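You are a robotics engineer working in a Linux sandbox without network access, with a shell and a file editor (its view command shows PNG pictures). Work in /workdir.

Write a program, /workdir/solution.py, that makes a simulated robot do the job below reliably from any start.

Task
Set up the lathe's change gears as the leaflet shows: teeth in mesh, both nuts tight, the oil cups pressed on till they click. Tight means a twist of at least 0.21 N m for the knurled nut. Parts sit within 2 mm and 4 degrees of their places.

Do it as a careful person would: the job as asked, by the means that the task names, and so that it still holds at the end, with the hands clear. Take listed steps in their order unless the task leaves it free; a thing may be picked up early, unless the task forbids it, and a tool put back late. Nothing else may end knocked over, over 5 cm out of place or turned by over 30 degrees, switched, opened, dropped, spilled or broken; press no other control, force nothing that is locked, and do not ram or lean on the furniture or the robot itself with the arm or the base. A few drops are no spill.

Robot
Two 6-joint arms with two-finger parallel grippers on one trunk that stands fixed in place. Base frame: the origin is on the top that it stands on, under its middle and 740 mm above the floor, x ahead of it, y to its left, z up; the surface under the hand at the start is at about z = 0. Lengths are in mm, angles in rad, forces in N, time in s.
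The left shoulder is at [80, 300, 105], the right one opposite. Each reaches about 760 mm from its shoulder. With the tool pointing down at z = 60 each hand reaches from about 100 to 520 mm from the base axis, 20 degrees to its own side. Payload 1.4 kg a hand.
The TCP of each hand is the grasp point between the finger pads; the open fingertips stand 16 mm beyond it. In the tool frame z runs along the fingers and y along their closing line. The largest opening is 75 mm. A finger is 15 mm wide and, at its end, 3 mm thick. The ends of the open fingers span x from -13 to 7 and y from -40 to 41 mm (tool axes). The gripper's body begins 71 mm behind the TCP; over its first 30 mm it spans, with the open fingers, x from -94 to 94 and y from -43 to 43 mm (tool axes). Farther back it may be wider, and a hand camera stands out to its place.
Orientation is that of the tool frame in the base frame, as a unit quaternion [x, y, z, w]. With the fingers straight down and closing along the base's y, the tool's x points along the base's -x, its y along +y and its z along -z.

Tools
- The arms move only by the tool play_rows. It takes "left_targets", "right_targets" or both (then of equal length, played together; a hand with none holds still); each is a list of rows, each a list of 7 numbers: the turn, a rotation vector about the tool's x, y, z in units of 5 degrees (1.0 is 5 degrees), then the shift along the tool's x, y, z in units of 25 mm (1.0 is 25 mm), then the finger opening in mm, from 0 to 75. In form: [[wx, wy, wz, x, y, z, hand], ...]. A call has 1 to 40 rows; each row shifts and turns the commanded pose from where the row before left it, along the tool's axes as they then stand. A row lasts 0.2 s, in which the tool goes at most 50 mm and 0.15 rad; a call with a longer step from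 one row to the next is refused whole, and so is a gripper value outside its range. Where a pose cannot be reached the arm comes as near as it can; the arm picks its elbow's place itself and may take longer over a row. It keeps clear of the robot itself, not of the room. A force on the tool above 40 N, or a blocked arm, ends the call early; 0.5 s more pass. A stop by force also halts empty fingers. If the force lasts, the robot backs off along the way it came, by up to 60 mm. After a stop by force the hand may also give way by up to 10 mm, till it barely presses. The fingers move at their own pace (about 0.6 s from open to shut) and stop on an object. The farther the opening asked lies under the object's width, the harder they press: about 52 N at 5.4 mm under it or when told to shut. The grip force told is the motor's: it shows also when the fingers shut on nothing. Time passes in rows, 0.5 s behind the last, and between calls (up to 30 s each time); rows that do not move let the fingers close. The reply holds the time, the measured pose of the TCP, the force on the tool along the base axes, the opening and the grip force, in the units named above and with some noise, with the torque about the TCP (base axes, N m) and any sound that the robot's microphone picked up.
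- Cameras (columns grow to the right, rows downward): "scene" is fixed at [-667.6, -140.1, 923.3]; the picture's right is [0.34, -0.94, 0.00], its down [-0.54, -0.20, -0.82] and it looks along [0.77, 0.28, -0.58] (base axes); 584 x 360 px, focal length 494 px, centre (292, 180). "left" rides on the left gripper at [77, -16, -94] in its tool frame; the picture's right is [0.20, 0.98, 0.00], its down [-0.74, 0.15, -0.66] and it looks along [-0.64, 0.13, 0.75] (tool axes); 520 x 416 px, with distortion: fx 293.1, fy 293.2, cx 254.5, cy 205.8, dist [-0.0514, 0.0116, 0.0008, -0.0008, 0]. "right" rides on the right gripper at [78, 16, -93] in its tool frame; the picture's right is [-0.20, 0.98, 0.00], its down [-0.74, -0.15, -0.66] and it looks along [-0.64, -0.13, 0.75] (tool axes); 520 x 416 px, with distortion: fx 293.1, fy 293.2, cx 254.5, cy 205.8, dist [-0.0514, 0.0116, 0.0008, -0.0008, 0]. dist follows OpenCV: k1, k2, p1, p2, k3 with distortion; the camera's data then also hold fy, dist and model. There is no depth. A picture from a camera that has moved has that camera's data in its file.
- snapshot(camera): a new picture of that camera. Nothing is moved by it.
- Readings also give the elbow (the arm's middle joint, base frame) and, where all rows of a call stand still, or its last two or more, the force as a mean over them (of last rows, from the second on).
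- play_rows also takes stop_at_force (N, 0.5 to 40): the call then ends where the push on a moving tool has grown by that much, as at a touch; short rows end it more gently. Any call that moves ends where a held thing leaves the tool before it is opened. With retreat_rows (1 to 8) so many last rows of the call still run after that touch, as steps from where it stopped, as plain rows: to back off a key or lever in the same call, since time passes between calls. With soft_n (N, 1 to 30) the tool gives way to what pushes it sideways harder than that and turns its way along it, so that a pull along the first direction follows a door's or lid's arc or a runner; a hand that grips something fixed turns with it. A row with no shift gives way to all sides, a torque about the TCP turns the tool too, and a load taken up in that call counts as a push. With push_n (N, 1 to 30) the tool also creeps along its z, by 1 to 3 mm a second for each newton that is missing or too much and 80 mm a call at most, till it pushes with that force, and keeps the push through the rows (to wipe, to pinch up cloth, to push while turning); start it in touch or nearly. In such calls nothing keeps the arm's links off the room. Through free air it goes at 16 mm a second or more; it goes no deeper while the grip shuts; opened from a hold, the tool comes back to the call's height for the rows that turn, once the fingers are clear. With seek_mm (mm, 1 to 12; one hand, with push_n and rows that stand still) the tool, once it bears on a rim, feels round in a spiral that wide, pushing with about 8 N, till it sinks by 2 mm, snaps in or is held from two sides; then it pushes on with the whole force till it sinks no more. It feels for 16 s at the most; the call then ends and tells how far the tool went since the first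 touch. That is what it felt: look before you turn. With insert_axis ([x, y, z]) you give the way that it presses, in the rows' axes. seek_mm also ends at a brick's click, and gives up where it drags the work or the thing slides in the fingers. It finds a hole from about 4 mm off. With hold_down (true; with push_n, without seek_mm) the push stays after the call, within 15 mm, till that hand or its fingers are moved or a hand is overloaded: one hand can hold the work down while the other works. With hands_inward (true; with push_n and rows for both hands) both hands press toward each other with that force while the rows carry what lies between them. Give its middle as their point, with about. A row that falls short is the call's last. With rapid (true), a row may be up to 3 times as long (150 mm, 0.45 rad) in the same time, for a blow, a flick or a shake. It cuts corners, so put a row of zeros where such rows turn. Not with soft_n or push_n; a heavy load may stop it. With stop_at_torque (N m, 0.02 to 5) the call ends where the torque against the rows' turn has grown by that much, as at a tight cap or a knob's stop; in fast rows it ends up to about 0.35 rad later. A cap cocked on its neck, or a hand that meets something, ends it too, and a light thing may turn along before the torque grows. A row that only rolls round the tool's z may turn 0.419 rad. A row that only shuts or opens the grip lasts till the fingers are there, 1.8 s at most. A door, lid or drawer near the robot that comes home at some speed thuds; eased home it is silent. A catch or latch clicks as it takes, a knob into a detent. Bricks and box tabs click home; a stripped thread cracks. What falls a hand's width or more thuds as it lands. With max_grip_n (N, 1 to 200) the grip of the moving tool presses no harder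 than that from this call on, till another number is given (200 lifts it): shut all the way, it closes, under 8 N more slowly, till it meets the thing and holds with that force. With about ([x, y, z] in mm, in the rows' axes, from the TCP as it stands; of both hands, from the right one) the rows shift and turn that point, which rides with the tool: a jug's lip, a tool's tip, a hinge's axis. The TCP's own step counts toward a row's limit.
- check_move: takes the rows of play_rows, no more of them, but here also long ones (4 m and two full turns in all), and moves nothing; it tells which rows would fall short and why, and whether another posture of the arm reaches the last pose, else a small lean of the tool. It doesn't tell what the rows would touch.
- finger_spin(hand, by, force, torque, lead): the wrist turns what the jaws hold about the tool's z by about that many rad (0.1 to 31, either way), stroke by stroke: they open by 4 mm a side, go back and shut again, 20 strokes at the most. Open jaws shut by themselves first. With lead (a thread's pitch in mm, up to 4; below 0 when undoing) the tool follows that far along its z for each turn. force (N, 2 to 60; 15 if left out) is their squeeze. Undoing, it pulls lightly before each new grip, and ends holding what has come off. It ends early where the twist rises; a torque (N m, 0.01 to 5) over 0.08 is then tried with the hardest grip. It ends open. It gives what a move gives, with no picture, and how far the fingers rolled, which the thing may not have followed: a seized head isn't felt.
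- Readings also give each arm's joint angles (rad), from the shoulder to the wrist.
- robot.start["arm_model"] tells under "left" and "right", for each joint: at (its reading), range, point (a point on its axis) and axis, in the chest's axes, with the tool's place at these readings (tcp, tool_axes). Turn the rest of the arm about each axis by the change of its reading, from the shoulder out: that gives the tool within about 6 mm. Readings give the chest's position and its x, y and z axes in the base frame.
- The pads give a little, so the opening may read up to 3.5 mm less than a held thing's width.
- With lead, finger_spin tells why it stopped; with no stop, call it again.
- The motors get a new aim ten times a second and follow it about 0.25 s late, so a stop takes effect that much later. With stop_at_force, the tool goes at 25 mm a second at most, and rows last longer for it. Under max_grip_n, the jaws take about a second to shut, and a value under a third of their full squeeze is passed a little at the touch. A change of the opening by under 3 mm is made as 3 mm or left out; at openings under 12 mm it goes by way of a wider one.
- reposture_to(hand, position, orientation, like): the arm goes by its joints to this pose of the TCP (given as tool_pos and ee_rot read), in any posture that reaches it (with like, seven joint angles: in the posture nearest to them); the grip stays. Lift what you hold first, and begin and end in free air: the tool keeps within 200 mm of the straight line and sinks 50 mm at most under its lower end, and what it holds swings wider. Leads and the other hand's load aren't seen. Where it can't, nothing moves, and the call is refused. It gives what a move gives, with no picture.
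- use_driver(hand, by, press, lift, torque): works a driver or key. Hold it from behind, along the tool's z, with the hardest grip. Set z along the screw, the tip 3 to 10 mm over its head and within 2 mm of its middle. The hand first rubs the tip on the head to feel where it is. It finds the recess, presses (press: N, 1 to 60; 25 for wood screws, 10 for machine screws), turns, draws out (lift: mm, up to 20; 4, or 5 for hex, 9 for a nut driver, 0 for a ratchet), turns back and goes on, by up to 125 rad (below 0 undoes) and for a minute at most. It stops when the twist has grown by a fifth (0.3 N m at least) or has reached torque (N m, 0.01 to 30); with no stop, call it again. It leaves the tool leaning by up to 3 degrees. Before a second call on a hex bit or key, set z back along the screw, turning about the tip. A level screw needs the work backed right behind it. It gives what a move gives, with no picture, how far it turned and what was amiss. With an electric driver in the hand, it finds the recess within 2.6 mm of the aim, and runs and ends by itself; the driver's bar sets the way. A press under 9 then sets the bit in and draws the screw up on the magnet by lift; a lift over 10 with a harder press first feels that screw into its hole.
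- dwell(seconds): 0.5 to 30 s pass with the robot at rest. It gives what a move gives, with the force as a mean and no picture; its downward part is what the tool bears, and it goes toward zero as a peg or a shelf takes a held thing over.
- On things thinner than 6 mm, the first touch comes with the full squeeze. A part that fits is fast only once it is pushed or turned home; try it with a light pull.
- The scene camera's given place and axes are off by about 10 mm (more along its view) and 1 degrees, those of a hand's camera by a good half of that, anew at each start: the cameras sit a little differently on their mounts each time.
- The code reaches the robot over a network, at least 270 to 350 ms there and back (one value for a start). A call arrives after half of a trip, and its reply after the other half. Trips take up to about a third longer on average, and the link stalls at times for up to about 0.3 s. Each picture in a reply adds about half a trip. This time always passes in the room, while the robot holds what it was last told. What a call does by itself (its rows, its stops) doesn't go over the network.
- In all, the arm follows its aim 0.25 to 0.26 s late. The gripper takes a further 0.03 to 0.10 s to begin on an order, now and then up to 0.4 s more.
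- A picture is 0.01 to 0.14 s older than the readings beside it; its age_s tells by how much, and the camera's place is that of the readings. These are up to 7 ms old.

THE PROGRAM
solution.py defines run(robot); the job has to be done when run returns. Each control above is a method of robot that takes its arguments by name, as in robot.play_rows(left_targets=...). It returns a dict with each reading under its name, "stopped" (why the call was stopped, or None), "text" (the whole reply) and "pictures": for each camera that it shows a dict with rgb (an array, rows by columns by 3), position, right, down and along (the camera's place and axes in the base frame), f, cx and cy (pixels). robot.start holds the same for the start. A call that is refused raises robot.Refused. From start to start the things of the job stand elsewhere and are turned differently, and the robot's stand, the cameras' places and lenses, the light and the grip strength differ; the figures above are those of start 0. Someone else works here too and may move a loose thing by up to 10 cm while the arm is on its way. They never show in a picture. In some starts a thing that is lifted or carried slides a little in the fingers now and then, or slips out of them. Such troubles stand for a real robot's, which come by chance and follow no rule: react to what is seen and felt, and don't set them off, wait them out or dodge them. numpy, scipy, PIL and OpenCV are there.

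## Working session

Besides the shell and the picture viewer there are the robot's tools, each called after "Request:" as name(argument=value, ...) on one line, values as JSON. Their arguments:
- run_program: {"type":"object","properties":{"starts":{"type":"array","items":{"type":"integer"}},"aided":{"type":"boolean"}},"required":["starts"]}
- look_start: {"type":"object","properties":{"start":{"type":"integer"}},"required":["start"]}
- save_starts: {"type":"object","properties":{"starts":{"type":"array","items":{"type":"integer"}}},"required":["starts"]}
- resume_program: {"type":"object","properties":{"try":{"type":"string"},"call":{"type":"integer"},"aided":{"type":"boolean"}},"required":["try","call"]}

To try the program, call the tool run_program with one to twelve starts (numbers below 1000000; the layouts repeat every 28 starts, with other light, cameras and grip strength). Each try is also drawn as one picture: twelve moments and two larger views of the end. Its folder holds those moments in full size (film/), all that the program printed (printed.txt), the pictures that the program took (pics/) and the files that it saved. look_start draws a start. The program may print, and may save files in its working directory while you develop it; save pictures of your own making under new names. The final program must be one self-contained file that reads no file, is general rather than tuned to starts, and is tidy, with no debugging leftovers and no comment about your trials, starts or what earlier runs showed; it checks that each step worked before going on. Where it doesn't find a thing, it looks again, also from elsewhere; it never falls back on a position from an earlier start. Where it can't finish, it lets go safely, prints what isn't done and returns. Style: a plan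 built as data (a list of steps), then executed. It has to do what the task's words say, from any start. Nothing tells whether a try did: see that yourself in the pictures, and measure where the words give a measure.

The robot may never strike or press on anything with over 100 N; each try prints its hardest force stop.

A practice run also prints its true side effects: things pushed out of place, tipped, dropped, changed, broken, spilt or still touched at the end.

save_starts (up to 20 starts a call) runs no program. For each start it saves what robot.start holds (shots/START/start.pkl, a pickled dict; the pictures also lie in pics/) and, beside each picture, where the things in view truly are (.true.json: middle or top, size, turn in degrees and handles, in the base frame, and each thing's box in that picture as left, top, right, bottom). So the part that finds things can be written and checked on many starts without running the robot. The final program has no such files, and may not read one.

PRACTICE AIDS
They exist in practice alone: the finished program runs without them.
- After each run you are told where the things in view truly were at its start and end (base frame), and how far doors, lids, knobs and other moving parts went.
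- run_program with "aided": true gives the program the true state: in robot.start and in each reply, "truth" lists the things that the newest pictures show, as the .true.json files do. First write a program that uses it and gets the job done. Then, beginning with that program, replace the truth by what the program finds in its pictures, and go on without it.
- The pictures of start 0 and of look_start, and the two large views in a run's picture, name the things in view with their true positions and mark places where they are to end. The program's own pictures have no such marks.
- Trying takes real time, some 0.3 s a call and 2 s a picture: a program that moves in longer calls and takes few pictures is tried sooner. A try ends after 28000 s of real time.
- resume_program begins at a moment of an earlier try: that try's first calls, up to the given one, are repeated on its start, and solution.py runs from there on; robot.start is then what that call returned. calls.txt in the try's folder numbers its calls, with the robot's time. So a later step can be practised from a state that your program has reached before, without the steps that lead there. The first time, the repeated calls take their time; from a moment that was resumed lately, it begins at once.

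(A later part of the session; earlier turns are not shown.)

```bash
cd /workdir && cat src/10_fetch.py
```

```text
# ---------------------------------------------------------------- picking up and setting down

TURNS = (0, 0.3, -0.3, 0.6, -0.6, 0.9, -0.9, 1.2, -1.2, 1.5, -1.5, 1.8, -1.8)
TILTS = (0.22, 0.35, 0.1, 0.47, -0.05, -0.2, 0.6, -0.35, 0.7, 0.8, -0.5, 0.87, 0.94, 1.0)


class Hemmed(Failure):
    """There is no clear way to a part."""


def tilt_in(in_hand):
    """The tilt of the hand at which the part in it is upright."""
    return np.arctan2(-in_hand[0, 2], -in_hand[2, 2])


def by_ends(in_hand):
    return abs(in_hand[1, 2]) > 0.7


def trouble_with(in_hand):
    """The cost of a grip that does not suit: least if it can stand the part up, most if it must lay it down twice."""
    tilt = tilt_in(in_hand)
    return 7 if by_ends(in_hand) else 4 if -0.92 < tilt < 1.02 else 7 if -2.49 < tilt < 0 else 10 if 0 < tilt < 2.6 else 13


@dataclass
class Grasp:
    """One way to take hold of a part: the heading and tilt of the fingers, and how far they open beyond it."""
    arm: Arm
    kind: Kind
    heading: float
    tilt: float
    spare: float = 24.0
    flush: bool = False         # the fingertips go down to what the part lies on
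    endwise: bool = False       # they take a lying part by its two ends

    @property
    def width(self):
        return self.kind.height - 1 if self.endwise else self.kind.grip[0]

    @property
    def opening(self):
        return self.width + self.spare

    @property
    def low(self):
        return 1.5 if self.flush else self.kind.grip[1]

    def tool(self, frame, above=0.0):
        """The hand's pose round a part that is at this frame."""
        heading, anchor = self.heading, frame[:3, 3]
        if self.kind.slab:
            heading += wrap(yaw_of(frame) - heading, np.pi)
        elif lies(frame):
            heading += wrap(pointing(frame) + self.endwise * np.pi / 2 - heading, np.pi)
            anchor = apply(frame, UP * self.kind.height * (0.5 if self.endwise else 0.72))
        axes = hand_axes(heading, self.tilt)
        height = underside(self.kind, frame) + self.low + 16 * np.cos(self.tilt) + 7 * abs(np.sin(self.tilt))
        return pose((anchor - axes @ [4.5 * self.tilt, 0, 12]) * [1, 1, 0] + UP * (height + above), axes)

    def over(self, frame):
        return self.tool(frame, self.kind.height - self.low + 5)

    def hover(self, frame):
        return self.over(frame) @ pose((0, 0, -20))

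    def end_on(self, frame):
        """Whether the hover would show a lying part too flatly to measure it."""
        return lies(frame) and self.tilt > 0.4

    def lookouts(self, frame):
        steeper = views(self.arm, apply(frame, self.kind.middle), 70, turns=(0, 0.4, -0.4), tilts=(0.22, 0.35, 0.5, 0.65))
        return steeper if self.end_on(frame) else [self.hover(frame)]

    def clearance(self, router, frame):
        """The least room that the hand has on its way down and while it shuts."""
        stations = []
        for tool, margin in ((self.tool, 0.05), (self.over, 0.02), (self.hover, 0.05)):
            stations.append(self.arm.within_reach(tool(frame), margin))
            if stations[-1] is None:
                return -np.inf
        low, over, high = stations
        return min(router.clearance(q, gap) for q, gap in
                   ((low, self.opening), (low, self.width), ((low + over) / 2, self.opening), (high, self.opening)))


def grasps(bench, arm, thing, suits, least):
    """An arm's ways to take a part with at least some room, each with its cost: roomy ones first, and those that suit."""
    kind, frame, ranked = thing.kind, thing.frame, []
    router, bearing = Router(bench, arm, but=thing, alone=True), arm.bearing(frame[:3, 3])
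    flush = lies(frame) or kind is WASHER and not bench.on_rack(frame[:3, 3])
    if lies(frame):
        headings = [(pointing(frame) + quarter * np.pi / 2, quarter % 2 == 1) for quarter in range(4)]
    else:
        headings = [(heading, False) for heading in (yaw_of(frame) + np.array([0, np.pi]) if kind.slab else bearing + np.array(TURNS))]
    for tilt in TILTS:
        costs, suited = [], None
        for (heading, endwise), spare in itertools.product(headings, (24, 14, 8)[:2 + (least < 0)]):
            grasp = Grasp(arm, kind, heading, tilt, spare, flush, endwise)
            room = grasp.clearance(router, frame)
            if room > least:
                in_hand = inverse(grasp.tool(frame)) @ frame
                suited = arm is bench.main and suits(in_hand) if suited is None else suited
                failures = sum(old.arm is arm and old.tilt == tilt and abs(wrap(old.heading - heading)) < 0.2 for old in thing.tried)
                costs.append((3 * abs(tilt - TILTS[0]) + 0.5 * abs(wrap(heading - bearing)) + (24 - spare) / 12 + 2 * failures
                              + 0.6 * max(8 - room, 0) + (0 if suited else trouble_with(in_hand)), grasp))
        ranked += sorted(costs, key=lambda pair: pair[0])[:4]
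        if ranked and min(cost for cost, _ in ranked) < 0.5:
            break
    return sorted(ranked, key=lambda pair: pair[0])


def choices(bench, things, suits, least):
    """The things, each with a grasp: the main arm's good ones, then those that take more trouble."""
    costly = []
    for thing in things:
        ranked = grasps(bench, bench.main, thing, suits, least)
        good = [(thing, grasp) for cost, grasp in ranked[:6] if cost < 6]
        yield from good
        costly += [(cost, thing, grasp) for cost, grasp in ranked[len(good):]]
    for thing in things:
        costly += [(cost + 1, thing, grasp) for cost, grasp in grasps(bench, bench.helper, thing, suits, least)]
    yield from (choice[1:] for choice in sorted(costly, key=lambda choice: choice[0])[:30])


def approach(bench, find, suits, least):
    """Takes a hand to just above one of the things that find gives, and measures it; returns it and the grasp."""
    for _ in range(8):
        for thing, grasp in choices(bench, find(), suits, least):
            arm, expected = grasp.arm, thing.frame
            if take_turn(bench, arm):
                arm.opening = grasp.opening
                if Router(bench, arm).travel(grasp.lookouts(expected), margin=0):
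                    break
        else:
            raise Hemmed("there is no clear way to the part")
        picture, seen = look_round(bench, arm)
        if thing not in seen or not bench.measure_part(arm, picture, thing):
            thing.trust = min(thing.trust, bench.TRUSTED)
            bench.lose(thing.kind, expected[:3, 3])
        elif np.linalg.norm((thing.frame - expected)[:3, 3]) < 12 and thing.frame[:3, 2] @ expected[:3, 2] > 0.9:
            thing.tried.append(grasp)
            if grasp.clearance(Router(bench, arm, but=thing), thing.frame) > least and (
                    not grasp.end_on(expected) or Router(bench, arm).travel([grasp.hover(thing.frame)], margin=0)):
                return thing, grasp
    raise Failure("the part could not be seen well from close by")


def lift(arm, height):
    """Raises the hand by a height, or as far as it reaches."""
    for share in (1, 0.6, 0.3):
        top = shifted(arm.tool, UP * height * share)
        if arm.within_reach(top) is not None:
            return arm.go(arm.line(top), pace=15)


def take_hold(arm, thing, grasp):
    """Goes down round a part and shuts the fingers on it."""
    tool, arm.width = grasp.tool(thing.frame), grasp.width
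    over = grasp.over(thing.frame)
    arm.go(arm.line(over) + arm.line(shifted(tool, UP * 2), over), pace=8)
    arm.settle(tool, 1.2, 2.0)
    if grasp.flush or arm.tool[2, 3] - tool[2, 3] > 2.5:
        arm.go([arm.reach(shifted(tool, -UP * 2 * grasp.flush))], pace=3, push=1.5, free=False)
    if arm.tool[2, 3] - tool[2, 3] > 3.5:
        raise Failure(f"the fingers did not get down round the {thing.kind.name}")
    arm.play([], then_open=0, max_grip_n=200)
    if not arm.holds:
        raise Failure(f"the fingers missed the {thing.kind.name}")
    arm.held = thing
    if grasp.flush or thing.kind.slab:
        sunk = grasp.low if grasp.flush else tool[2, 3] - arm.tool[2, 3]
        arm.in_hand = inverse(shifted(tool, -UP * sunk)) @ thing.frame
    else:
        arm.in_hand = inverse(arm.tool) @ thing.frame
        arm.in_hand[1, 3] -= apply(arm.in_hand, UP * (grasp.low + 5))[1]


def pick_up(bench, find, suits, least=1.0):
    """Lifts one of the things that find gives off the table; returns the arm that has it."""
    thing, grasp = approach(bench, find, suits, least)
    take_hold(grasp.arm, thing, grasp)
    bench.loose.remove(thing)
    lift(grasp.arm, 25)
    check_hold(grasp.arm)
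    return grasp.arm


def let_go(arm, kind, spare=14):
    """Opens the fingers and draws them up off whatever lies between them."""
    arm.held = None
    arm.release(arm.opening or max(arm.width, arm.gap) + spare)
    lift(arm, kind.height - kind.grip[1] + 25)


def check_hold(arm):
    if not arm.holds:
        raise Failure(f"the {arm.held.kind.name} slipped out of the fingers")


def putting(arm, place, heading, tilt):
    """The hand's pose at which the held part touches the table at a place."""
    kind, tool = arm.held.kind, pose(rotation=hand_axes(heading, tilt))
    frame = tool @ arm.in_hand
    return shifted(tool, place - apply(frame, kind.middle) * [1, 1, 0] - UP * underside(kind, frame))


def settled(kind, frame):
    """How a part comes to rest on the table that is let go at this frame."""
    middle = apply(frame, kind.middle)
    if lies(frame):
        return laid(kind, middle, pointing(frame))
    standing = upright(*middle[:2], 0, yaw_of(frame))
    return standing if stands(frame) else end_for_end(kind, standing)


def resting_tilts(kind, in_hand):
    """For each way in which a held part may rest, upright first: the tilts of the hand at which it is let go."""
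    if by_ends(in_hand):
        yield TILTS[:4]
        return
    for quarters in (0, 1, -1, 2) if kind in ROLLING else (0,):
        tilt = wrap(tilt_in(in_hand) + quarters * np.pi / 2)
        leans = (0, 0.12, 0.24, 0.35)[:4 if kind in ROLLING else 2] if abs(tilt) > 0.5 else (0,)
        yield [tilt - np.sign(tilt) * lean for lean in leans if -0.8 < tilt - np.sign(tilt) * lean < 1.05]


def free_places(bench, kind, margin, farthest):
    """Bare places between the robot and the leaflet, those that lie best for the main arm first."""
    middle, main = bench.plate.frame[:3, 3] * [1, 1, 0], bench.main
    room = Room([block for shape in bench.shapes() for block in blocks_of(*shape)])
    radius = max(kind.radius, kind.height / 2)
    costs = [(abs(main.distance(place) - 320) + 0.3 * np.linalg.norm(place - middle) + 150 * (not bare), place)
             for place, bare in bench.table_spots()
             if place[0] > 20 + 0.15 * abs(place[1]) and apply(inverse(bench.rack), place)[1] < 30
             and np.linalg.norm(place - middle) < 400 and 200 < main.distance(place) < farthest
             and room.clearance(np.r_[place + UP * 10, radius][None]) > margin]
    return [place for _, place in sorted(costs, key=lambda pair: pair[0])]


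def puttings(bench, arm):
    """Places, headings and tilts for setting the held part down: first those from which it is best taken again."""
    kind, main = arm.held.kind, bench.main
    router, afterwards = Router(bench, arm), Router(bench, main, alone=True)

    def askew(putting_as):
        frame = putting(arm, *putting_as) @ arm.in_hand
        return abs(wrap(pointing(frame) + np.pi - main.bearing(putting_as[0]))) if lies(frame) else 0

    def handy(frame):
        if stands(frame):
            return Grasp(main, kind, main.bearing(frame[:3, 3]), TILTS[0]).clearance(afterwards, frame) > 6
        heading = pointing(frame) + np.pi if lies(frame) else main.bearing(frame[:3, 3])
        return Grasp(main, kind, heading, 0.8, flush=lies(frame)).clearance(afterwards, frame) > 4
    for tilts, strict in itertools.product(resting_tilts(kind, arm.in_hand), (True, False)):
        for tilt, place in itertools.product(tilts, free_places(bench, kind, *((35, 490) if strict else (8, 620)))):
            for way in sorted(((place, arm.bearing(place) + turned, tilt) for turned in TURNS), key=askew):
                tool = putting(arm, *way)
                low = arm.within_reach(tool, 0.05)
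                if (low is not None and router.clearance(low, arm.width + 14, loaded=False) > 2
                        and (not strict or handy(settled(kind, tool @ arm.in_hand)))):
                    yield way


def set_down(bench, arm):
    """Puts the held part on a free place of the table, upright if the grip allows it."""
    thing, router = arm.held, Router(bench, arm)
    for way in itertools.islice(puttings(bench, arm), 200):
        if router.travel([shifted(putting(arm, *way), UP * 20)], margin=0):
            break
    else:
        raise Failure(f"there is no place to set the {thing.kind.name} down")
    check_hold(arm)
    bench.measure_held(arm, look_round(bench, arm)[0])
    arm.settle(shifted(putting(arm, *way), UP * 7), 2.0, 4.0)
    arm.go(arm.line(shifted(putting(arm, *way), -UP * 3)), pace=3, push=1.5, free=False)
    thing.put(settled(thing.kind, arm.tool @ arm.in_hand))
    thing.tried.clear()
    bench.loose.append(thing)
    let_go(arm, thing.kind)


def make_room(bench, kind):
    """Moves aside a loose part that lies close to one of this kind; tells whether there was one to move."""
    pairs = [(overlap(thing, other), other) for thing in bench.candidates(kind) for other in bench.loose
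             if other.kind is not kind and other.trust > bench.TRUSTED and not bench.on_rack(other.frame[:3, 3])]
    for nearness, other in sorted(pairs, key=lambda pair: -pair[0]):
        with contextlib.suppress(Hemmed):
            if nearness > -25:
                set_down(bench, pick_up(bench, lambda: [other] * (other.trust > bench.TRUSTED), lambda _: False))
                return True
    return False


def fetch(bench, kind, suits):
    """Takes a part into the main hand, in a grip that suits; by way of the table if no such grip reaches it."""
    find = functools.partial(search, bench, kind)
    for _ in range(7):
        try:
            arm = pick_up(bench, find, suits)
        except Hemmed:
            if make_room(bench, kind):
                continue
            arm = pick_up(bench, find, suits, least=-2.5)
        if arm is bench.main and suits(arm.in_hand):
            return
        set_down(bench, arm)
    raise Failure(f"the {kind.name} could not be taken in a suitable grip")
```

```bash
cd /workdir && cat src/11_fitting.py src/12_plan.py
```

```text
# ---------------------------------------------------------------- putting a part on its stud

class Stuck(Failure):
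    """A part goes no farther down its stud."""


class Fitting:
    """One step of the plan: a part's way from the table to its seat. Heights are those of its underside."""

    HOVER = 117.0
    BUSHING_TOP = 69.5
    SHOULDER, THREAD_TOP, PITCH = 89.6, 91.0, 1.5
    SINK = 0.12         # mm by which the readings sink for each newton of push
    HARDEST = 26.0      # N
    TIGHT = 0.36        # N m as read: what is asked, the wrist's friction and a margin

    def __init__(self, bench, step):
        self.bench, self.arm, self.step, self.kind, self.seat = bench, bench.main, step, step.kind, step.seat
        self.entry = self.BUSHING_TOP if self.kind.rounds[-1][4] > 8 else TIPS["A" if self.kind is BAR else step.stud]
        self.yaw, self.aside = 0.0, np.zeros(2)
        self.found_at, self.visited, self.fast = None, False, False
        self.tolerance, self.extra_twist = 1.3, 0.06
        self.arm.clicks = 0

    # ---- poses

    @property
    def axis(self):
        return self.bench.plate.frame @ upright(STUDS[self.step.stud], 0)

    @property
    def place(self):
        """The part in the hand, from the foot of the stud."""
        return inverse(self.axis) @ self.arm.tool @ self.arm.in_hand

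    @property
    def height(self):
        return self.place[2, 3] + self.SINK * self.arm.push

    def tool_for(self, height, turned=0.0, aside=(0, 0)):
        return self.axis @ upright(*(self.aside + aside), height, self.yaw + turned) @ inverse(self.arm.in_hand)

    def yaws(self, in_hand):
        """The part's turns on the stud at which the hand has room from above it down to its seat."""
        arm, router = self.arm, Router(self.bench, self.arm, alone=True)
        ahead = arm.bearing(self.axis[:3, 3]) - heading_of(self.axis @ inverse(in_hand))
        for yaw in sorted((0, np.pi), key=lambda each: abs(wrap(each - ahead))) if self.kind.slab else ahead + np.array(TURNS):
            stations = [arm.within_reach(self.axis @ upright(0, 0, height, yaw) @ inverse(in_hand), 0.06)
                        for height in (self.HOVER, (self.HOVER + self.seat) / 2, self.seat)]
            if all(q is not None and router.clearance(q, self.kind.grip[0] + 14, loaded=False) > 0.5 for q in stations):
                yield yaw

    def suits(self, in_hand):
        """Whether the part can be fitted as it sits in the hand."""
        return not by_ends(in_hand) and -0.1 < tilt_in(in_hand) < 0.53 and any(True for _ in self.yaws(in_hand))

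    def arc(self, sense, height, gap, roll):
        """The hand's way round the stud as far as it can go, in steps of roll (rad)."""
        router, tools = Router(self.bench, self.arm), []
        while len(tools) * roll < 4.2:
            tool = self.tool_for(height, sense * roll * (len(tools) + 1))
            q = self.arm.within_reach(tool, 0.1)
            if q is None or router.clearance(q, gap, loaded=False) < 0:
                break
            tools.append(tool)
        return tools

    # ---- getting the part onto the stud

    def line_up(self):
        """Carries the part over the stud and measures both there."""
        bench, arm, self.aside, self.fast = self.bench, self.arm, np.zeros(2), False
        take_turn(bench, arm)
        asides = [(0, across) for across in ((0, 40, -40) if self.kind.slab else (0,))]
        for self.yaw, aside in itertools.islice(itertools.product(self.yaws(arm.in_hand), asides), 6):
            if not Router(bench, arm).travel([self.tool_for(self.HOVER, aside=aside)], margin=0):
                continue
            check_hold(arm)
            picture = bench.look(arm)
            slid = bench.measure_held(arm, picture)
            if slid is not None and slid > 4.5 and self.kind.height > 10:
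                set_down(bench, arm)
                raise Failure(f"the {self.kind.name} slid in the fingers")
            if slid is not None and (bench.measure_plate(arm, picture) or bench.recognise_plate(arm, picture)):
                if np.linalg.norm(self.place[:2, 3] - aside) < 15 and arm.within_reach(self.tool_for(self.seat)) is not None:
                    break
        else:
            raise Failure(f"the {self.kind.name} could not be lined up with the stud")
        if any(aside):
            arm.go(arm.line(self.tool_for(self.HOVER)), pace=15)
        self.visited = True
        if self.entry < 80:
            arm.settle(self.tool_for(self.HOVER - 4), 1.8, 5.0)
            arm.go(arm.line(self.tool_for(self.entry + 8)), pace=10)
        arm.settle(self.tool_for(self.entry + 4.5), 0.9, 3.0)

    def move(self, tools, push, pace=5.0, **options):
        """Takes the hand through some poses while the part bears on the stud."""
        self.arm.go([self.arm.reach(tool) for tool in tools], pace=pace, push=push, free=False, **options)
        check_hold(self.arm)

    def descend(self, height, push, pace=5.0):
        self.move([self.tool_for(height)], push, pace)

    def stir(self, force, push):
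        """Presses the part round in a circle, and rocks it about the stud's axis, while pushing it down."""
        arm, height, rock, tools = self.arm, self.height - 1, 0.015 if self.kind.slab else 0.07, []
        for angle in np.arange(1, 13) * np.pi / 6:
            q = arm.reach(self.tool_for(height, rock * np.sin(2 * angle)))
            tools.append(arm.tool_at(q + arm.give(q, force * direction(angle))))
        self.move(tools + [self.tool_for(height)], push, pace=20)

    def aim_anew(self, number):
        """Lifts the part off the stud's rim and holds it over the next point of a spiral."""
        self.aside = 0.9 * np.sqrt(number) * direction(2.4 * number)[:2]
        self.descend(self.height + 4, push=0)
        self.arm.settle(self.tool_for(self.entry + 3.5), 0.7, 2.5)

    def turn_teeth(self, number):
        """Lifts a gear off its neighbour's teeth and turns it by a part of a tooth."""
        shares = wrap(0.38 * np.array([number - 1, number]), 1.0)
        height, turned = self.seat + 15, (shares[1] - shares[0]) * 2 * np.pi / self.kind.teeth
        self.move([self.tool_for(height), self.tool_for(height, turned)], push=0)
        self.yaw += turned

    def lower(self, goal, meshing=False, hardest=HARDEST, patience=9):
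        """Slides the part down to a height, pushing harder where it is snug and working it past what it catches on."""
        push, lowest, caught_at, catches = 0.0, self.height, np.inf, 0
        while self.height > goal + 1.5:
            entering = self.height > self.entry - 3
            aim = self.height - 7 if entering else max(self.height - 16 + push / 3, goal - 3)
            self.descend(aim, push, 2.5 if entering else 5.0)
            if np.linalg.norm(self.place[:2, 3]) > 7:
                raise Failure(f"the {self.kind.name} went beside the stud")
            height, on_rim = self.height, self.height > self.entry - 3
            on_teeth = meshing and 6 < height - self.seat < 12.5
            snug = self.entry == self.BUSHING_TOP and not on_rim and not on_teeth
            push = float(np.clip(push + (0.4 if snug else 0.17) * (height - aim), 0, 3 if on_rim else hardest))
            stalled, lowest = height > lowest - 1.2, min(height, lowest)
            if stalled and height < goal + 3:
                break
            if stalled:
                caught_at, catches = (height, 1) if height < caught_at - 3 else (caught_at, catches + 1)
                if catches > patience:
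                    raise Stuck(f"the {self.kind.name} sticks {height - goal:.0f} mm above its seat")
                if on_teeth:
                    self.turn_teeth(catches)
                elif on_rim and catches % 2 == 0:
                    self.aim_anew(catches // 2 - 1)
                elif not snug:
                    self.stir(1 + catches / (8 if on_rim else 3), push=3)

    # ---- the ways of bringing a part home

    def slide_on(self, meshing=False):
        self.lower(self.seat - min(self.kind.grip[1], 0), meshing)
        self.descend(self.height - 4, min(self.arm.push + 6, self.HARDEST + 2))

    def ease_on(self):
        """Shuffles the bar over the shoulders of the threads; pushed against one, it would turn in the fingers."""
        self.lower(self.SHOULDER + 2.5)
        height = self.SHOULDER - 4
        for number in range(9):
            if self.height < height + 2:
                break
            strokes = [(0.014 * (k % 3 - 1), (2 + number / 3) * direction(2.6 * k + number)[:2]) for k in range(5) if number]
            self.move([self.tool_for(height, *stroke) for stroke in strokes] + [self.tool_for(height)], push=0, pace=2.5)
        try:
            self.lower(self.seat, hardest=10, patience=5)
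        except Stuck:
            self.arm.go(self.arm.line(self.tool_for(self.HOVER)), pace=5, free=False)
            set_down(self.bench, self.arm)
            raise
        self.descend(self.height - 4, push=6)

    def mesh_in(self):
        self.slide_on(meshing=True)

    def drop_on_dogs(self):
        """Turns the gear until the pockets under it fall over the dogs of the gear below."""
        self.lower(self.seat + 4)
        self.descend(self.seat - 1, push=2)
        riding, roll = self.height, 0.08
        for sense in (-1, 1):
            tools = self.arc(sense, self.seat - 1, self.kind.grip[0] + 14, roll)
            while tools and self.height > max(riding - 2.6, self.seat + 1):
                self.move(tools[:10], push=2, pace=15)
                self.yaw, tools = self.yaw + sense * roll * len(tools[:10]), tools[10:]
        self.descend(self.height - 3, push=6)

    def screw_on(self):
        """Runs the nut down its thread stroke by stroke, and tightens it."""
        arm, roll, gap = self.arm, 0.13, self.kind.grip[0] + 15
        self.lower(self.THREAD_TOP)
        height = min(self.height, self.THREAD_TOP)
        for _ in range(25):
            began = self.yaw
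            if self.tighten(height) or not self.run_down(height, gap, roll) and self.tighten(height):
                return
            height = max(height - self.PITCH * ((began - self.yaw + 0.5) % (2 * np.pi) - 0.5) / (2 * np.pi), self.seat)
            arm.release(gap)
            tools = self.arc(1, height + 0.5, gap, roll)
            self.move(tools or [self.tool_for(height)], push=0, pace=20, then_open=0)
            self.yaw += roll * len(tools)
        raise Failure("the nut does not come tight")

    def run_down(self, height, gap, roll):
        """Turns the nut as far as the hand can go; tells whether it ran freely all the way."""
        try:
            self.move(self.arc(-1, height - 1, gap, roll) or [self.tool_for(height)], push=2, pace=20, stop_at_torque=0.18)
            return True
        except Stopped as stop:
            if "torque" not in str(stop):
                raise
            return False
        finally:
            self.yaw = yaw_of(self.place)

    def tighten(self, height):
        """Turns the nut a little, and again with a harder grip while it resists; tells whether it withstood enough."""
        for grip in (25, 35, 50):
            tools = self.arc(-1, height - 0.5, self.kind.grip[0], 0.05)[:4]
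            if len(tools) < 4:
                break
            self.move(tools, push=1.5, pace=7, max_grip_n=grip)
            self.yaw, twist = yaw_of(self.place), self.arm.reply[self.arm.side + "_torque"][2]
            self.fast = twist > self.TIGHT + self.extra_twist
            if self.fast or twist < 0.2:
                break
        else:
            self.extra_twist = max(self.extra_twist - 0.02, 0)      # the pads slip before they give that much
        return self.fast

    def snap_on(self):
        """Presses the cup harder and harder until it clicks: in the grip, and then on its top."""
        arm = self.arm
        self.lower(self.seat + 1)
        touch = arm.reach(self.tool_for(self.height - 2))
        for push in (8, 14, 19, 23, 27):
            if not arm.clicks and self.height > self.seat - 2:
                arm.lean(touch, push)
        if not arm.clicks:
            axes = hand_axes(heading_of(arm.tool), TILTS[0])
            top = pose(apply(self.axis, UP * (self.seat + self.kind.height)) - axes @ (4, 0, 16), axes)
            let_go(arm, self.kind)
            arm.play([], then_open=0)
            arm.settle(shifted(top, UP * 7), 1.2, 2.5)
            arm.go([arm.reach(top)], pace=2.5, push=2, free=False)
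            for push in (10, 18, 25, 30, 35):
                if not arm.clicks:
                    arm.lean(arm.reach(top), push)
        self.fast = arm.clicks > 0

    # ---- checking, and trying again

    def inspect(self):
        """Looks how high the part is on the stud, from a second side if it does not seem to be home."""
        bench, arm, top = self.bench, self.arm, self.axis @ pose(UP * (self.seat + self.kind.height))
        for turned in (0, 0.7, -0.7):
            poses = views(arm, top[:3, 3], max(140 - top[2, 3], 55), turns=(turned, turned / 2))
            if not turned or Router(bench, arm).travel(poses):
                picture = bench.look(arm)
                bench.measure_plate(arm, picture)
                earlier, self.found_at = self.found_at, bench.height_on_stud(picture, self.kind, self.axis, self.seat - 2.5, self.entry + 3)
                if self.found_at is not None and (self.home or earlier is not None and abs(earlier - self.found_at) < 1.5):
                    break
                self.found_at = earlier if self.found_at is None else self.found_at

    @property
    def home(self):
        return self.found_at is not None and self.found_at < self.seat + self.tolerance

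    def take_again(self):
        """Takes hold of the part where it sits on the stud."""
        thing = Thing(self.bench.belief, self.kind, self.axis @ upright(0, 0, self.found_at))
        grasp = self.grasp_on_stud(thing)
        take_hold(self.arm, thing, grasp)
        self.yaw, self.aside, self.visited = yaw_of(self.place), np.zeros(2), True

    def grasp_on_stud(self, thing):
        arm, router = self.arm, Router(self.bench, self.arm)
        for tilt, turned in itertools.product(TILTS[:4], (0, np.pi) if self.kind.slab else TURNS):
            grasp = Grasp(arm, self.kind, turned + (yaw_of(self.axis) if self.kind.slab else arm.bearing(self.axis[:3, 3])), tilt, 16)
            arm.opening = grasp.opening
            if grasp.clearance(router, thing.frame) > 0 and router.travel([grasp.hover(thing.frame)], margin=0):
                return grasp
        raise Failure(f"there is no clear way to the {self.kind.name} on its stud")

    def withdraw(self):
        """Leaves the part if it is on the stud, and brings the hands up; looks at the stud if they were there."""
        self.found_at = None
        for arm in self.bench.arms:
            if arm.held and not arm.holds:
                self.bench.lose(arm.held.kind, arm.tool[:3, 3])
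                arm.held = None
            threaded = arm is self.arm and np.linalg.norm(self.place[:2, 3]) < 8 and self.height < self.entry - 3
            if arm.held and not threaded:
                lift(arm, 15)
            elif arm.tool[2, 3] < 150 or arm.held:
                let_go(arm, self.kind)
        if self.visited and not self.arm.held:
            self.visited = False
            lift(self.arm, max(140 - self.arm.tool[2, 3], 1))
            self.inspect()
            if self.found_at is None:
                self.bench.lose(self.kind, self.axis[:3, 3])

    def carry_out(self):
        bench, arm = self.bench, self.arm
        for attempt in range(8):
            try:
                for each in bench.arms:
                    usable = each is arm and each.held and each.held.kind is self.kind and self.suits(arm.in_hand)
                    if each.held and (attempt % 2 == 0 or not usable):
                        set_down(bench, each)
                if self.found_at is not None:
                    self.take_again()
                else:
                    if not arm.held:
                        fetch(bench, self.kind, self.suits)
                    self.line_up()
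                self.step.way(self)
            except Failure as trouble:
                print(f"Trouble with the {self.kind.name}: {trouble}.")
                bench.toppled.add(self.kind)
            with contextlib.suppress(Failure):
                self.withdraw()
            if self.home and (self.fast or self.kind not in (NUT, CUP)):
                bench.fitted.append((self.kind, upright(STUDS[self.step.stud], 0, self.seat)))
                bench.wanted.remove(self.kind)
                bench.last_known = None
                return
            self.tolerance += 0.3 * (self.found_at is not None and self.tolerance < 1.8)
        raise Failure(f"the {self.kind.name} could not be fitted on stud {self.step.stud}")


# ---------------------------------------------------------------- the plan

@dataclass(frozen=True)
class Step:
    kind: Kind
    stud: str
    seat: float         # the height of the part's underside when it is home
    way: object = Fitting.slide_on


PLAN = [
    Step(BUSHING, "A", 18.5), Step(BUSHING, "B", 18.5), Step(BUSHING, "C", 18.5),
    Step(STEEL, "A", 21.7), Step(IRON, "B", 21.7, Fitting.mesh_in), Step(SPACER, "C", 21.7),
    Step(SPACER, "A", 45.4), Step(BRASS, "B", 45.4, Fitting.drop_on_dogs), Step(FIBER, "C", 45.4, Fitting.mesh_in),
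    Step(BAR, "B", 70.0, Fitting.ease_on), Step(WASHER, "A", 78.0), Step(WASHER, "C", 78.0),
    Step(NUT, "A", 82.0, Fitting.screw_on), Step(NUT, "C", 82.0, Fitting.screw_on),
    Step(CUP, "A", 97.2, Fitting.snap_on), Step(CUP, "B", 83.0, Fitting.snap_on), Step(CUP, "C", 97.2, Fitting.snap_on),
]


def clear_hands(bench):
    """Sets down whatever is still held and draws both arms back."""
    for arm in bench.arms:
        with contextlib.suppress(Failure):
            if arm.held:
                set_down(bench, arm)
        with contextlib.suppress(Failure):
            rest(bench, arm)


def run(robot):
    bench, to_do = Bench(robot, [step.kind for step in PLAN]), list(PLAN)
    try:
        survey(bench)
        while to_do:
            Fitting(bench, to_do[0]).carry_out()
            to_do.pop(0)
    except Failure as trouble:
        print(f"Giving up: {trouble}.")
    clear_hands(bench)
    print("Not done: " + ", ".join(f"{step.kind.name} on {step.stud}" for step in to_do) if to_do else "All done.")
```

```bash
cd /workdir && cat exp/rec.py; cat dev/t4.py; cat dev/cfg.py; cat dev/drop.py; cat lg.sh; cat exp/ed.py
```

```text
import sys;sys.path.insert(0,'/workdir')
import lib
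from lib import *
exec(open('/workdir/dev/common.py').read())
_R={}
def recs(run):
    if run not in _R:
        f=open(f'/workdir/runs/{run}/recs.pkl','rb');L=[]
        while f.peek(1): x=pickle.load(f);L+=x if isinstance(x,list) else [x]
        _R[run]=L
    return _R[run]
def get(run,i):
    e=recs(run)[i];b=undump(pickle.loads(e['bench']),None)
    p=Picture(dict(rgb=e['rgb'],f=e['focal'][0],fy=e['focal'][1],cx=e['centre'][0],cy=e['centre'][1],dist=e['dist']),e['camera'].copy())
    p.clear=np.unpackbits(e['clear'])[:p.clear.size].reshape(p.clear.shape).astype(bool);p.wood=e['wood']
    return b,next((a for a in b.arms if a.side==e['side']),None),p,e
def tr(e,kind,near):
    T=[t for t in e['truth'] or [] if NAMES.get(t['name']) is kind]
    return min(T,key=lambda t:np.linalg.norm(np.array(t['centre'])-near),default=None)
if __name__=='__main__':
    ims=[]
    for a in sys.argv[2:]:
        run,i=a.split(':');b,arm,p,e=get(run,int(i))
        ims.append(overlay(p,[s for s in b.shapes() if s[0] not in(MAST,LEAFLET)]+b.carried() if sys.argv[1]=='o' else [],sc=1.25,text=a))
    sheet(ims,'/workdir/view/r.png',min(len(ims),2 if len(ims)<5 else 3))
import os,sys,traceback
RESUME=None;MODES={}
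def which(robot):
    for n in MODES:
        st=pickle.load(open(f'/workdir/shots/{n}/start.pkl','rb'))
        if all(np.allclose(st[k],robot.start[k],atol=.35) for k in('left_tool_pos','right_tool_pos')): return n
LOGF=open('log.txt','w');RECF=open('recs.pkl','wb');SPY=[None];BENCH=[None];RECS=[];DEPTH=[0]
def now(): 
    return SPY[0].log[-1][2].get('time',0) if SPY[0].log else 0
def log(*a):
    print(f'{SPY[0].n:4d} {now():6.1f}','  '*DEPTH[0],*a,file=LOGF,flush=True)
def truth():
    for e in SPY[0].log[::-1]:
        if e[2].get('truth'): return e[2]['truth']
    return []
def near_truth(kind,frame):
    c=apply(frame,UP*kind.height/2);T=[t for t in truth() if NAMES.get(t['name']) is kind]
    if not T: return ''
    t=min(T,key=lambda t:np.linalg.norm(np.array(t['centre'])-c));return f"err {c-np.array(t['centre'])}"+(f" T{t['tilt']}" if t.get('tilt',0)>3 else '')
def wrapf(owner,name,before=None,after=None,quiet=False):
    f=getattr(owner,name) if owner else globals()[name]
    @functools.wraps(f)
    def g(*a,**k):
        if not quiet: log(name,before(*a,**k) if before else '')
        DEPTH[0]+=not quiet
        try: r=f(*a,**k)
        except Failure as e: DEPTH[0]-=not quiet;log(name,'FAILS',e);raise
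        DEPTH[0]-=not quiet
        if after: log(name,'->',after(r,*a,**k))
        return r
    if owner: setattr(owner,name,g)
    else: globals()[name]=g
    return g
def state(f): return '' if stands(f) else f"[L{pointing(f):.1f}]" if lies(f) else '[V]'
def tilt_of(t): return np.arctan2(t[2,0],-t[2,2])
def armtext(a):
    t=a.tool;r=a.reply;return f"{a.side[0]} {t[:3,3]} h{wrap(heading_of(t)-a.bearing(t[:3,3])):.2f} t{tilt_of(t):.2f} gap {a.gap:.1f} F{np.array(r[a.side+'_wrist_force'])} tz {r[a.side+'_torque'][2]:.2f}"
def fittext(f):
    p=f.place;return f"h {f.height:.1f} xy {p[:2,3]} lean {lean_of(p):.1f} yaw {yaw_of(p):.2f} push {f.arm.push}"
def held_text(a): return f"in_hand {a.in_hand[:3,3]} tilt {np.arctan2(-a.in_hand[0,2],-a.in_hand[2,2]):.3f} side {a.in_hand[1,2]:.3f}"
def patch():
    play=Arm.play
    def p(s,path,**k):
        try: play(s,path,**k)
        finally: log('.',len(path),k or '',armtext(s),s.reply['stopped'] or '',*[l for l in s.reply['text'].splitlines() if l.startswith('heard')])
    Arm.play=p
    look=Bench.look
    def l(s,arm):
        pic=look(s,arm);RECS.append(0);pickle.dump(dict(n=SPY[0].n,side=arm and arm.side,rgb=pic.rgb,camera=pic.camera.copy(),clear=np.packbits(pic.clear),wood=pic.wood,focal=pic.focal,centre=pic.centre,dist=pic.dist,truth=SPY[0].log[-1][2].get('truth'),bench=pickle.dumps(dump(s))),RECF);RECF.flush();log('look',len(RECS)-1);return pic
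    Bench.look=l
    fb=fit_best
    def fit(pic,kind,*a,**k):
        r=fb(pic,kind,*a,**k);log('fit',kind.name,f'q {r.quality:.2f} n {r.count}',r.frame[:3,3],f'lean {lean_of(r.frame):.1f}');return r
    globals()['fit_best']=fit
    wrapf(Bench,'measure_part',after=lambda r,b,a,p,t:f"{r} {t.frame[:3,3]} {near_truth(t.kind,t.frame)}",quiet=True)
    wrapf(Bench,'measure_held',after=lambda r,b,a,p:f"{r and round(r,1)} {held_text(a)} {near_truth(a.held.kind,a.tool@a.in_hand)}",quiet=True)
    wrapf(Bench,'review',after=lambda r,b,p:' '.join(f"{t.kind.name[:4]}{state(t.frame)}({t.frame[0,3]:.0f},{t.frame[1,3]:.0f}){t.trust:.1f}" for t in r),quiet=True)
    wrapf(Bench,'height_on_stud',after=lambda r,*a:r,quiet=True)
    wrapf(Arm,'settle',after=lambda r,a,t,*k:nudge_between(t,a.tool_at(a.q))[3:],quiet=True)
    wrapf(Router,'travel',after=lambda r,*a,**k:r,quiet=True)
    for n in('survey','find_plate','practise','rest','search','fetch','lift','let_go','clear_hands','make_room'): wrapf(None,n)
    wrapf(None,'set_down',after=lambda r,b,a:f"{state(b.loose[-1].frame)} {b.loose[-1].frame[:3,3]} {near_truth(b.loose[-1].kind,b.loose[-1].frame)}")
    wr=Bench.wrong_way_round
    def w(p,f): r=wr(p,f);log('wrong_way_round',r);return r
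    Bench.wrong_way_round=staticmethod(w)
    wrapf(Fitting,'move',after=lambda r,f,t,*a,**k:f"{len(t)} {fittext(f)}",quiet=True) if 0 else None
    wrapf(None,'approach',after=lambda r,*a:f"{r[1].arm.side} tilt {r[1].tilt} spare {r[1].spare} {state(r[0].frame)} {'ENDS' if r[1].endwise else ''}")
    wrapf(None,'take_hold',after=lambda r,a,*k:held_text(a))
    for n in('descend','stir','aim_anew','turn_teeth'): wrapf(Fitting,n,after=lambda r,f,*a,**k:f"{np.round(a,1)} {k or ''} {fittext(f)}",quiet=True)
    for n in('line_up','lower','tighten','take_again'): wrapf(Fitting,n,after=lambda r,f,*a,**k:f"{r} {fittext(f)}")
    wrapf(Fitting,'inspect',after=lambda r,f:f"{f.found_at} seat {f.seat} {near_truth(f.kind,f.axis@upright(0,0,f.seat))}")
    co=Fitting.carry_out
    def c(f):
        pickle.dump(dump(f.bench),open(f'ck_{SPY[0].n}.pkl','wb'));log('=====',f.kind.name,f.step.stud,f'real {time.time()-T0:.0f} cpu {time.process_time():.0f}');co(f)
    Fitting.carry_out=c
    def pr(*a): log('PRINT',*a);__builtins__['print'](SPY[0].n,*a) if isinstance(__builtins__,dict) else __builtins__.print(SPY[0].n,*a)
    return pr
_print=print
def log(*a):
    _print(f'{SPY[0].n:4d} {now():6.1f}','  '*DEPTH[0],*a,file=LOGF,flush=True)
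_run=run;T0=time.time()
def run(robot):
    global print,survey,Bench
    globals()['CAP']=DEVCAP
    SPY[0]=spy=Spy(robot,RESUME[1] if RESUME else 0);patch()
    def print(*a): log('PRINT',*a);_print(spy.n,*a)
    try:
        if RESUME:
            b=undump(pickle.load(open(f'/workdir/runs/{RESUME[0]}/ck_{RESUME[1]}.pkl','rb')),spy);to_do=PLAN[len(b.fitted):][:DEVSTEPS]
            try:
                for s in to_do: Fitting(b,s).carry_out()
            except Failure as e: print('Giving up',e)
            clear_hands(b)
        elif which(robot) in MODES: MODES[which(robot)](spy)
        else:
            del PLAN[DEVSTEPS:];_run(spy)
    except SystemExit as e: print('exit',e)
    except Exception: print(traceback.format_exc())
    finally:
        log('end',f'real {time.time()-T0:.0f} cpu {time.process_time():.0f}');pickle.dump(spy.log,open('calls.pkl','wb'))
DEVCAP=1100;DEVSTEPS=17
MODES={n:dropping(k) for n,k in {0:(1,5),4:(0,14),8:(2,6,15),24:(1,10,16),27:(0,12)}.items()}
def dropping(steps):
    def mode(spy):
        rng=np.random.default_rng(int(abs(spy.start['left_tool_pos'][0])*10));lu=Fitting.line_up;left=set(steps)
        def line_up(f):
            b,arm,k=f.bench,f.arm,len(f.bench.fitted)
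            if k not in left: return lu(f)
            left.discard(k);router=Router(b,arm);P=free_places(b,f.kind,25,430);P=[p for p in P if np.linalg.norm(p-b.plate.frame[:3,3])<260]
            for i in rng.permutation(len(P)):
                if router.travel([shifted(putting(arm,P[i],arm.bearing(P[i]),.22),UP*110)],margin=0): break
            end=nudged(arm.tool,np.r_[direction(rng.uniform(0,6.3))*.4,direction(arm.bearing(P[i])+rng.choice([-1.57,1.57]))*30])
            arm.go([arm.reach(end)]);arm.play([],then_open=60);spy.dwell(seconds=1.5)
            log('FORCED DROP',[(t['centre'],t['tilt']) for t in truth() if NAMES.get(t['name']) is f.kind])
            raise Failure('forced drop')
        Fitting.line_up=line_up
        del PLAN[DEVSTEPS:];_run(spy)
    return mode
def recoveries(kinds):
    def mode(spy):
        rng=np.random.default_rng(int(abs(spy.start['left_tool_pos'][0])*10));b=Bench(spy,[s.kind for s in PLAN]);survey(b);arm=b.main
        cand=Bench.candidates;hidden=[]
        for kind in kinds:
            f=Fitting(b,[s for s in PLAN if s.kind is kind][0]);log('=====',kind.name)
            try:
                Bench.candidates=cand;fetch(b,kind,f.suits)
                router=Router(b,arm);P=free_places(b,kind,15,430);P=[p for p in P if np.linalg.norm(p-b.plate.frame[:3,3])<260]
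                for i in rng.permutation(len(P)):
                    if router.travel([shifted(putting(arm,P[i],arm.bearing(P[i]),.22),UP*110)],margin=0): break
                end=nudged(arm.tool,np.r_[direction(rng.uniform(0,6.3))*.45,direction(arm.bearing(P[i])+rng.choice([-1.57,1.57]))*20])
                if arm.within_reach(end) is not None: arm.go([arm.reach(end)])
                arm.play([],then_open=60);spy.dwell(seconds=1.5)
                print('FORCED DROP',kind.name,P[i][:2],[(np.round(t['centre']).tolist(),t['tilt']) for t in truth() if NAMES.get(t['name']) is kind])
                hidden[:]=[t.frame[:3,3] for t in cand(b,kind)]
                Bench.candidates=lambda s,k:[t for t in cand(s,k) if k is not kind or all(np.linalg.norm(t.frame[:3,3]-h)>25 for h in hidden)]
                f.withdraw()
            except Failure as e: print('fail before',e);f.withdraw();continue
            for attempt in range(3):
                try:
                    if arm.held: set_down(b,arm)
                    fetch(b,kind,f.suits);print('RECOVERED',kind.name,[(np.round(t['centre']).tolist(),t['tilt']) for t in truth() if NAMES.get(t['name']) is kind and t['centre'][2]>kind.height/2+10]);set_down(b,arm);break
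                except Failure as e: print('fail',e);b.toppled.add(kind);f.withdraw()
    return mode
#!/bin/bash
# lg.sh run from to [all]
if [ -z "$4" ]; then F='  \. \|travel ->\|  lift\|search\|fit gear plate\|review ->'; else F='XXXX'; fi
awk -v a=$2 -v b=$3 '$1>=a && $1<=b' runs/$1/log.txt | grep -v "$F" | sed -E 's/^ *([0-9]+) +[0-9.]+ +/\1 /; s/ +/ /g; s/\[ /[/g' | cut -c1-${W:-140}
def sub(path,old,new,count=1):
    path='/workdir/src/'+path if not path.startswith('/') else path
    t=open(path).read()
    assert t.count(old)>=1,(path,old)
    assert count!=1 or t.count(old)==1,(path,old,t.count(old))
    open(path,'w').write(t.replace(old,new))
def between(path,first,last,new):
    path='/workdir/src/'+path
    t=open(path).read();assert t.count(first)==1,(first,t.count(first));a=t.index(first);b=t.index(last,a+1) if last else len(t)
    open(path,'w').write(t[:a]+new+t[b:])
```

```bash
cd /workdir && cat dev/common.py; cat exp/t_det7.py; ls runs | tail -30; df -h . | tail -1
```

```text
import pickle,time
np.set_printoptions(suppress=True,precision=1,linewidth=200)
NAMES={'gear plate':PLATE,'flanged bushing':BUSHING,'small steel gear':STEEL,'large iron gear':IRON,'small brass gear':BRASS,'large fiber gear':FIBER,'spacer':SPACER,'tie bar':BAR,'thick washer':WASHER,'knurled nut':NUT,'oil cup':CUP}
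def overlay(pic,items,sc=2,teeth=True,crop=None,text=''):
    im=cv2.resize(pic.rgb[:,:,::-1],None,fx=sc,fy=sc,interpolation=cv2.INTER_CUBIC)
    for kind,fr in items:
        P,D=outline(kind,apply(inverse(fr),pic.eye),teeth);P=apply(fr,P);ok=pic.shows(P)&~hides(kind,fr,P,pic.eye,-.1)
        for k2,f2 in items:
            if f2 is not fr: ok&=~hides(k2,f2,P,pic.eye,.3)
        for u in pic.project(P[ok]): cv2.circle(im,tuple(np.round((u+.5)*sc-.5).astype(int).tolist()),1,(0,255,0),-1)
    if crop is not None:
        u=np.clip(np.round(pic.project(crop[0])[0]*sc).astype(int),crop[1],np.array(im.shape[1::-1])-crop[1]);im=im[u[1]-crop[1]:u[1]+crop[1],u[0]-crop[1]:u[0]+crop[1]]
    im=np.ascontiguousarray(im[::-1,::-1]);cv2.putText(im,text,(4,16),0,.5,(0,255,255),1);return im
def sheet(ims,path,cols):
    ims=list(ims)+[ims[0]*0]*(-len(ims)%cols);cv2.imwrite(path,np.vstack([np.hstack(ims[k:k+cols]) for k in range(0,len(ims),cols)]))
CAP=200
class Spy:
    def __init__(s,robot,n=0): s.r=robot;s.n=n;s.last=n+CAP;s.start=robot.start;s.Refused=robot.Refused;s.log=[]
    def __getattr__(s,name):
        def f(**k):
            if s.n>=s.last: raise SystemExit('call cap')
            s.n+=1;r=getattr(s.r,name)(**k)
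            s.log.append((name,k,{a:({c:{x:y for x,y in p.items() if x!='rgb'} for c,p in b.items()} if a=='pictures' else b) for a,b in r.items()}));return r
        return f
def dump(o):
    def conv(x,seen):
        if id(x) in seen: return seen[id(x)]
        if isinstance(x,Spy): return ('@robot',)
        if isinstance(x,Kind): return ('@kind',x.name if x.name!='x' else 'oil cup')
        if type(x).__name__ in globals() and hasattr(x,'__dict__') and not isinstance(x,(Picture,Rotation)):
            d={'@class':type(x).__name__};seen[id(x)]=d;d.update({k:conv(v,seen) for k,v in x.__dict__.items()});return d
        if isinstance(x,Picture): return None
        if isinstance(x,set): return {conv(v,seen) for v in x}
        if isinstance(x,list): return [conv(v,seen) for v in x]
        if isinstance(x,tuple): return tuple(conv(v,seen) for v in x)
        if isinstance(x,dict): return {k:conv(v,seen) for k,v in x.items() if k not in('pictures','arm_model')}
        return x
    return conv(o,{})
def undump(o,robot):
    KN={v.name:v for v in globals().values() if isinstance(v,Kind)}
    def conv(x,seen):
        if id(x) in seen: return seen[id(x)]
        if isinstance(x,tuple) and len(x) and isinstance(x[0],str) and x[0]=='@robot': return robot
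        if isinstance(x,tuple) and len(x) and isinstance(x[0],str) and x[0]=='@kind': return KN[x[1]]
        if isinstance(x,dict) and '@class' in x:
            y=object.__new__(globals()[x['@class']]);seen[id(x)]=y;y.__dict__.update({k:conv(v,seen) for k,v in x.items() if k!='@class'});return y
        if isinstance(x,set): return {conv(v,seen) for v in x}
        if isinstance(x,list): return [conv(v,seen) for v in x]
        if isinstance(x,tuple): return tuple(conv(v,seen) for v in x)
        if isinstance(x,dict): return {k:conv(v,seen) for k,v in x.items()}
        return x
    return conv(o,{})
def checkpoint(b,tag):
    pickle.dump(dump(b),open(f'ck_{b.robot.n}.pkl','wb'));print('== checkpoint',tag,b.robot.n)
def restore(robot,run,n):
    return undump(pickle.load(open(f'/workdir/runs/{run}/ck_{n}.pkl','rb')),Spy(robot,n))
import sys,re,collections;sys.path.insert(0,'/workdir/exp')
from rec import *
ALL=pickle.load(open('/workdir/allt.pkl','rb'))
C=collections.Counter();ims=[];step=int(sys.argv[1])
for run in sys.argv[2:]:
    n=int(run.split('start')[1])%28;R=recs(run)
    for i in range(6,len(R),step):
        b,arm,p,e=get(run,i)
        if arm is None or arm.held or b.rack is None or not e['truth']: continue
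        b.toppled=set();b.measure_plate(arm,p);S=b.sightings(p);T=[t for t in e['truth'] if NAMES.get(t['name']) in b.wanted]
        c=lambda t:np.array(t['centre'],float);m=lambda s:apply(s.frame,s.kind.middle)
        for t in T:
            k=NAMES[t['name']]
            if c(t)[2]>27 or k is BAR or b.level_for(k,c(t))>16 or t['tilt']>20: continue
            fr=upright(*c(t)[:2],15*(k is WASHER));d=np.linalg.norm(c(t)-p.eye)
            if d<330 and b.share_in_view(p,k,fr,b.standing())>.9:
                hit=any(s.kind is k and np.linalg.norm((m(s)-c(t))[:2])<14 for s in S);C[k.name,'hit' if hit else 'miss']+=1
                if not hit: ims.append(overlay(p,[(s.kind,s.frame) for s in S],sc=1.5,crop=(c(t),60),text=f"M{run[9:]}:{i} {k.name[:4]}"))
        for s in S:
            if not any(NAMES.get(t['name']) is s.kind and np.linalg.norm((m(s)-c(t))[:2])<22 for t in e['truth']+list(ALL[n].values())):
                C[s.kind.name,'false' if s.merit>.3 else 'weak']+=1
                if s.merit>.3: ims.append(overlay(p,[(s.kind,s.frame)],sc=1.5,crop=(m(s),60),text=f"F{run[9:]}:{i} {s.kind.name[:3]}{s.merit:.1f}"))
    _R.clear() if 0 else None
    import rec;rec._R.clear()
for k in sorted({k for k,_ in C}): print(k,{w:C[k,w] for w in('hit','miss','false','weak')})
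print(len(ims));sheet(ims[:80],'/workdir/view/r.png',10)
045_start7
045_start8
046_start1
046_start10
046_start11
046_start12
046_start14
046_start15
046_start18
046_start19
047_start0
047_start13
047_start20
047_start24
047_start27
047_start4
047_start8
047_start9
048_start0
048_start13
048_start16
048_start17
048_start20
048_start22
048_start24
048_start26
048_start27
048_start4
048_start8
048_start9
/dev/vda        252G  9.9G   72G  13% /
```

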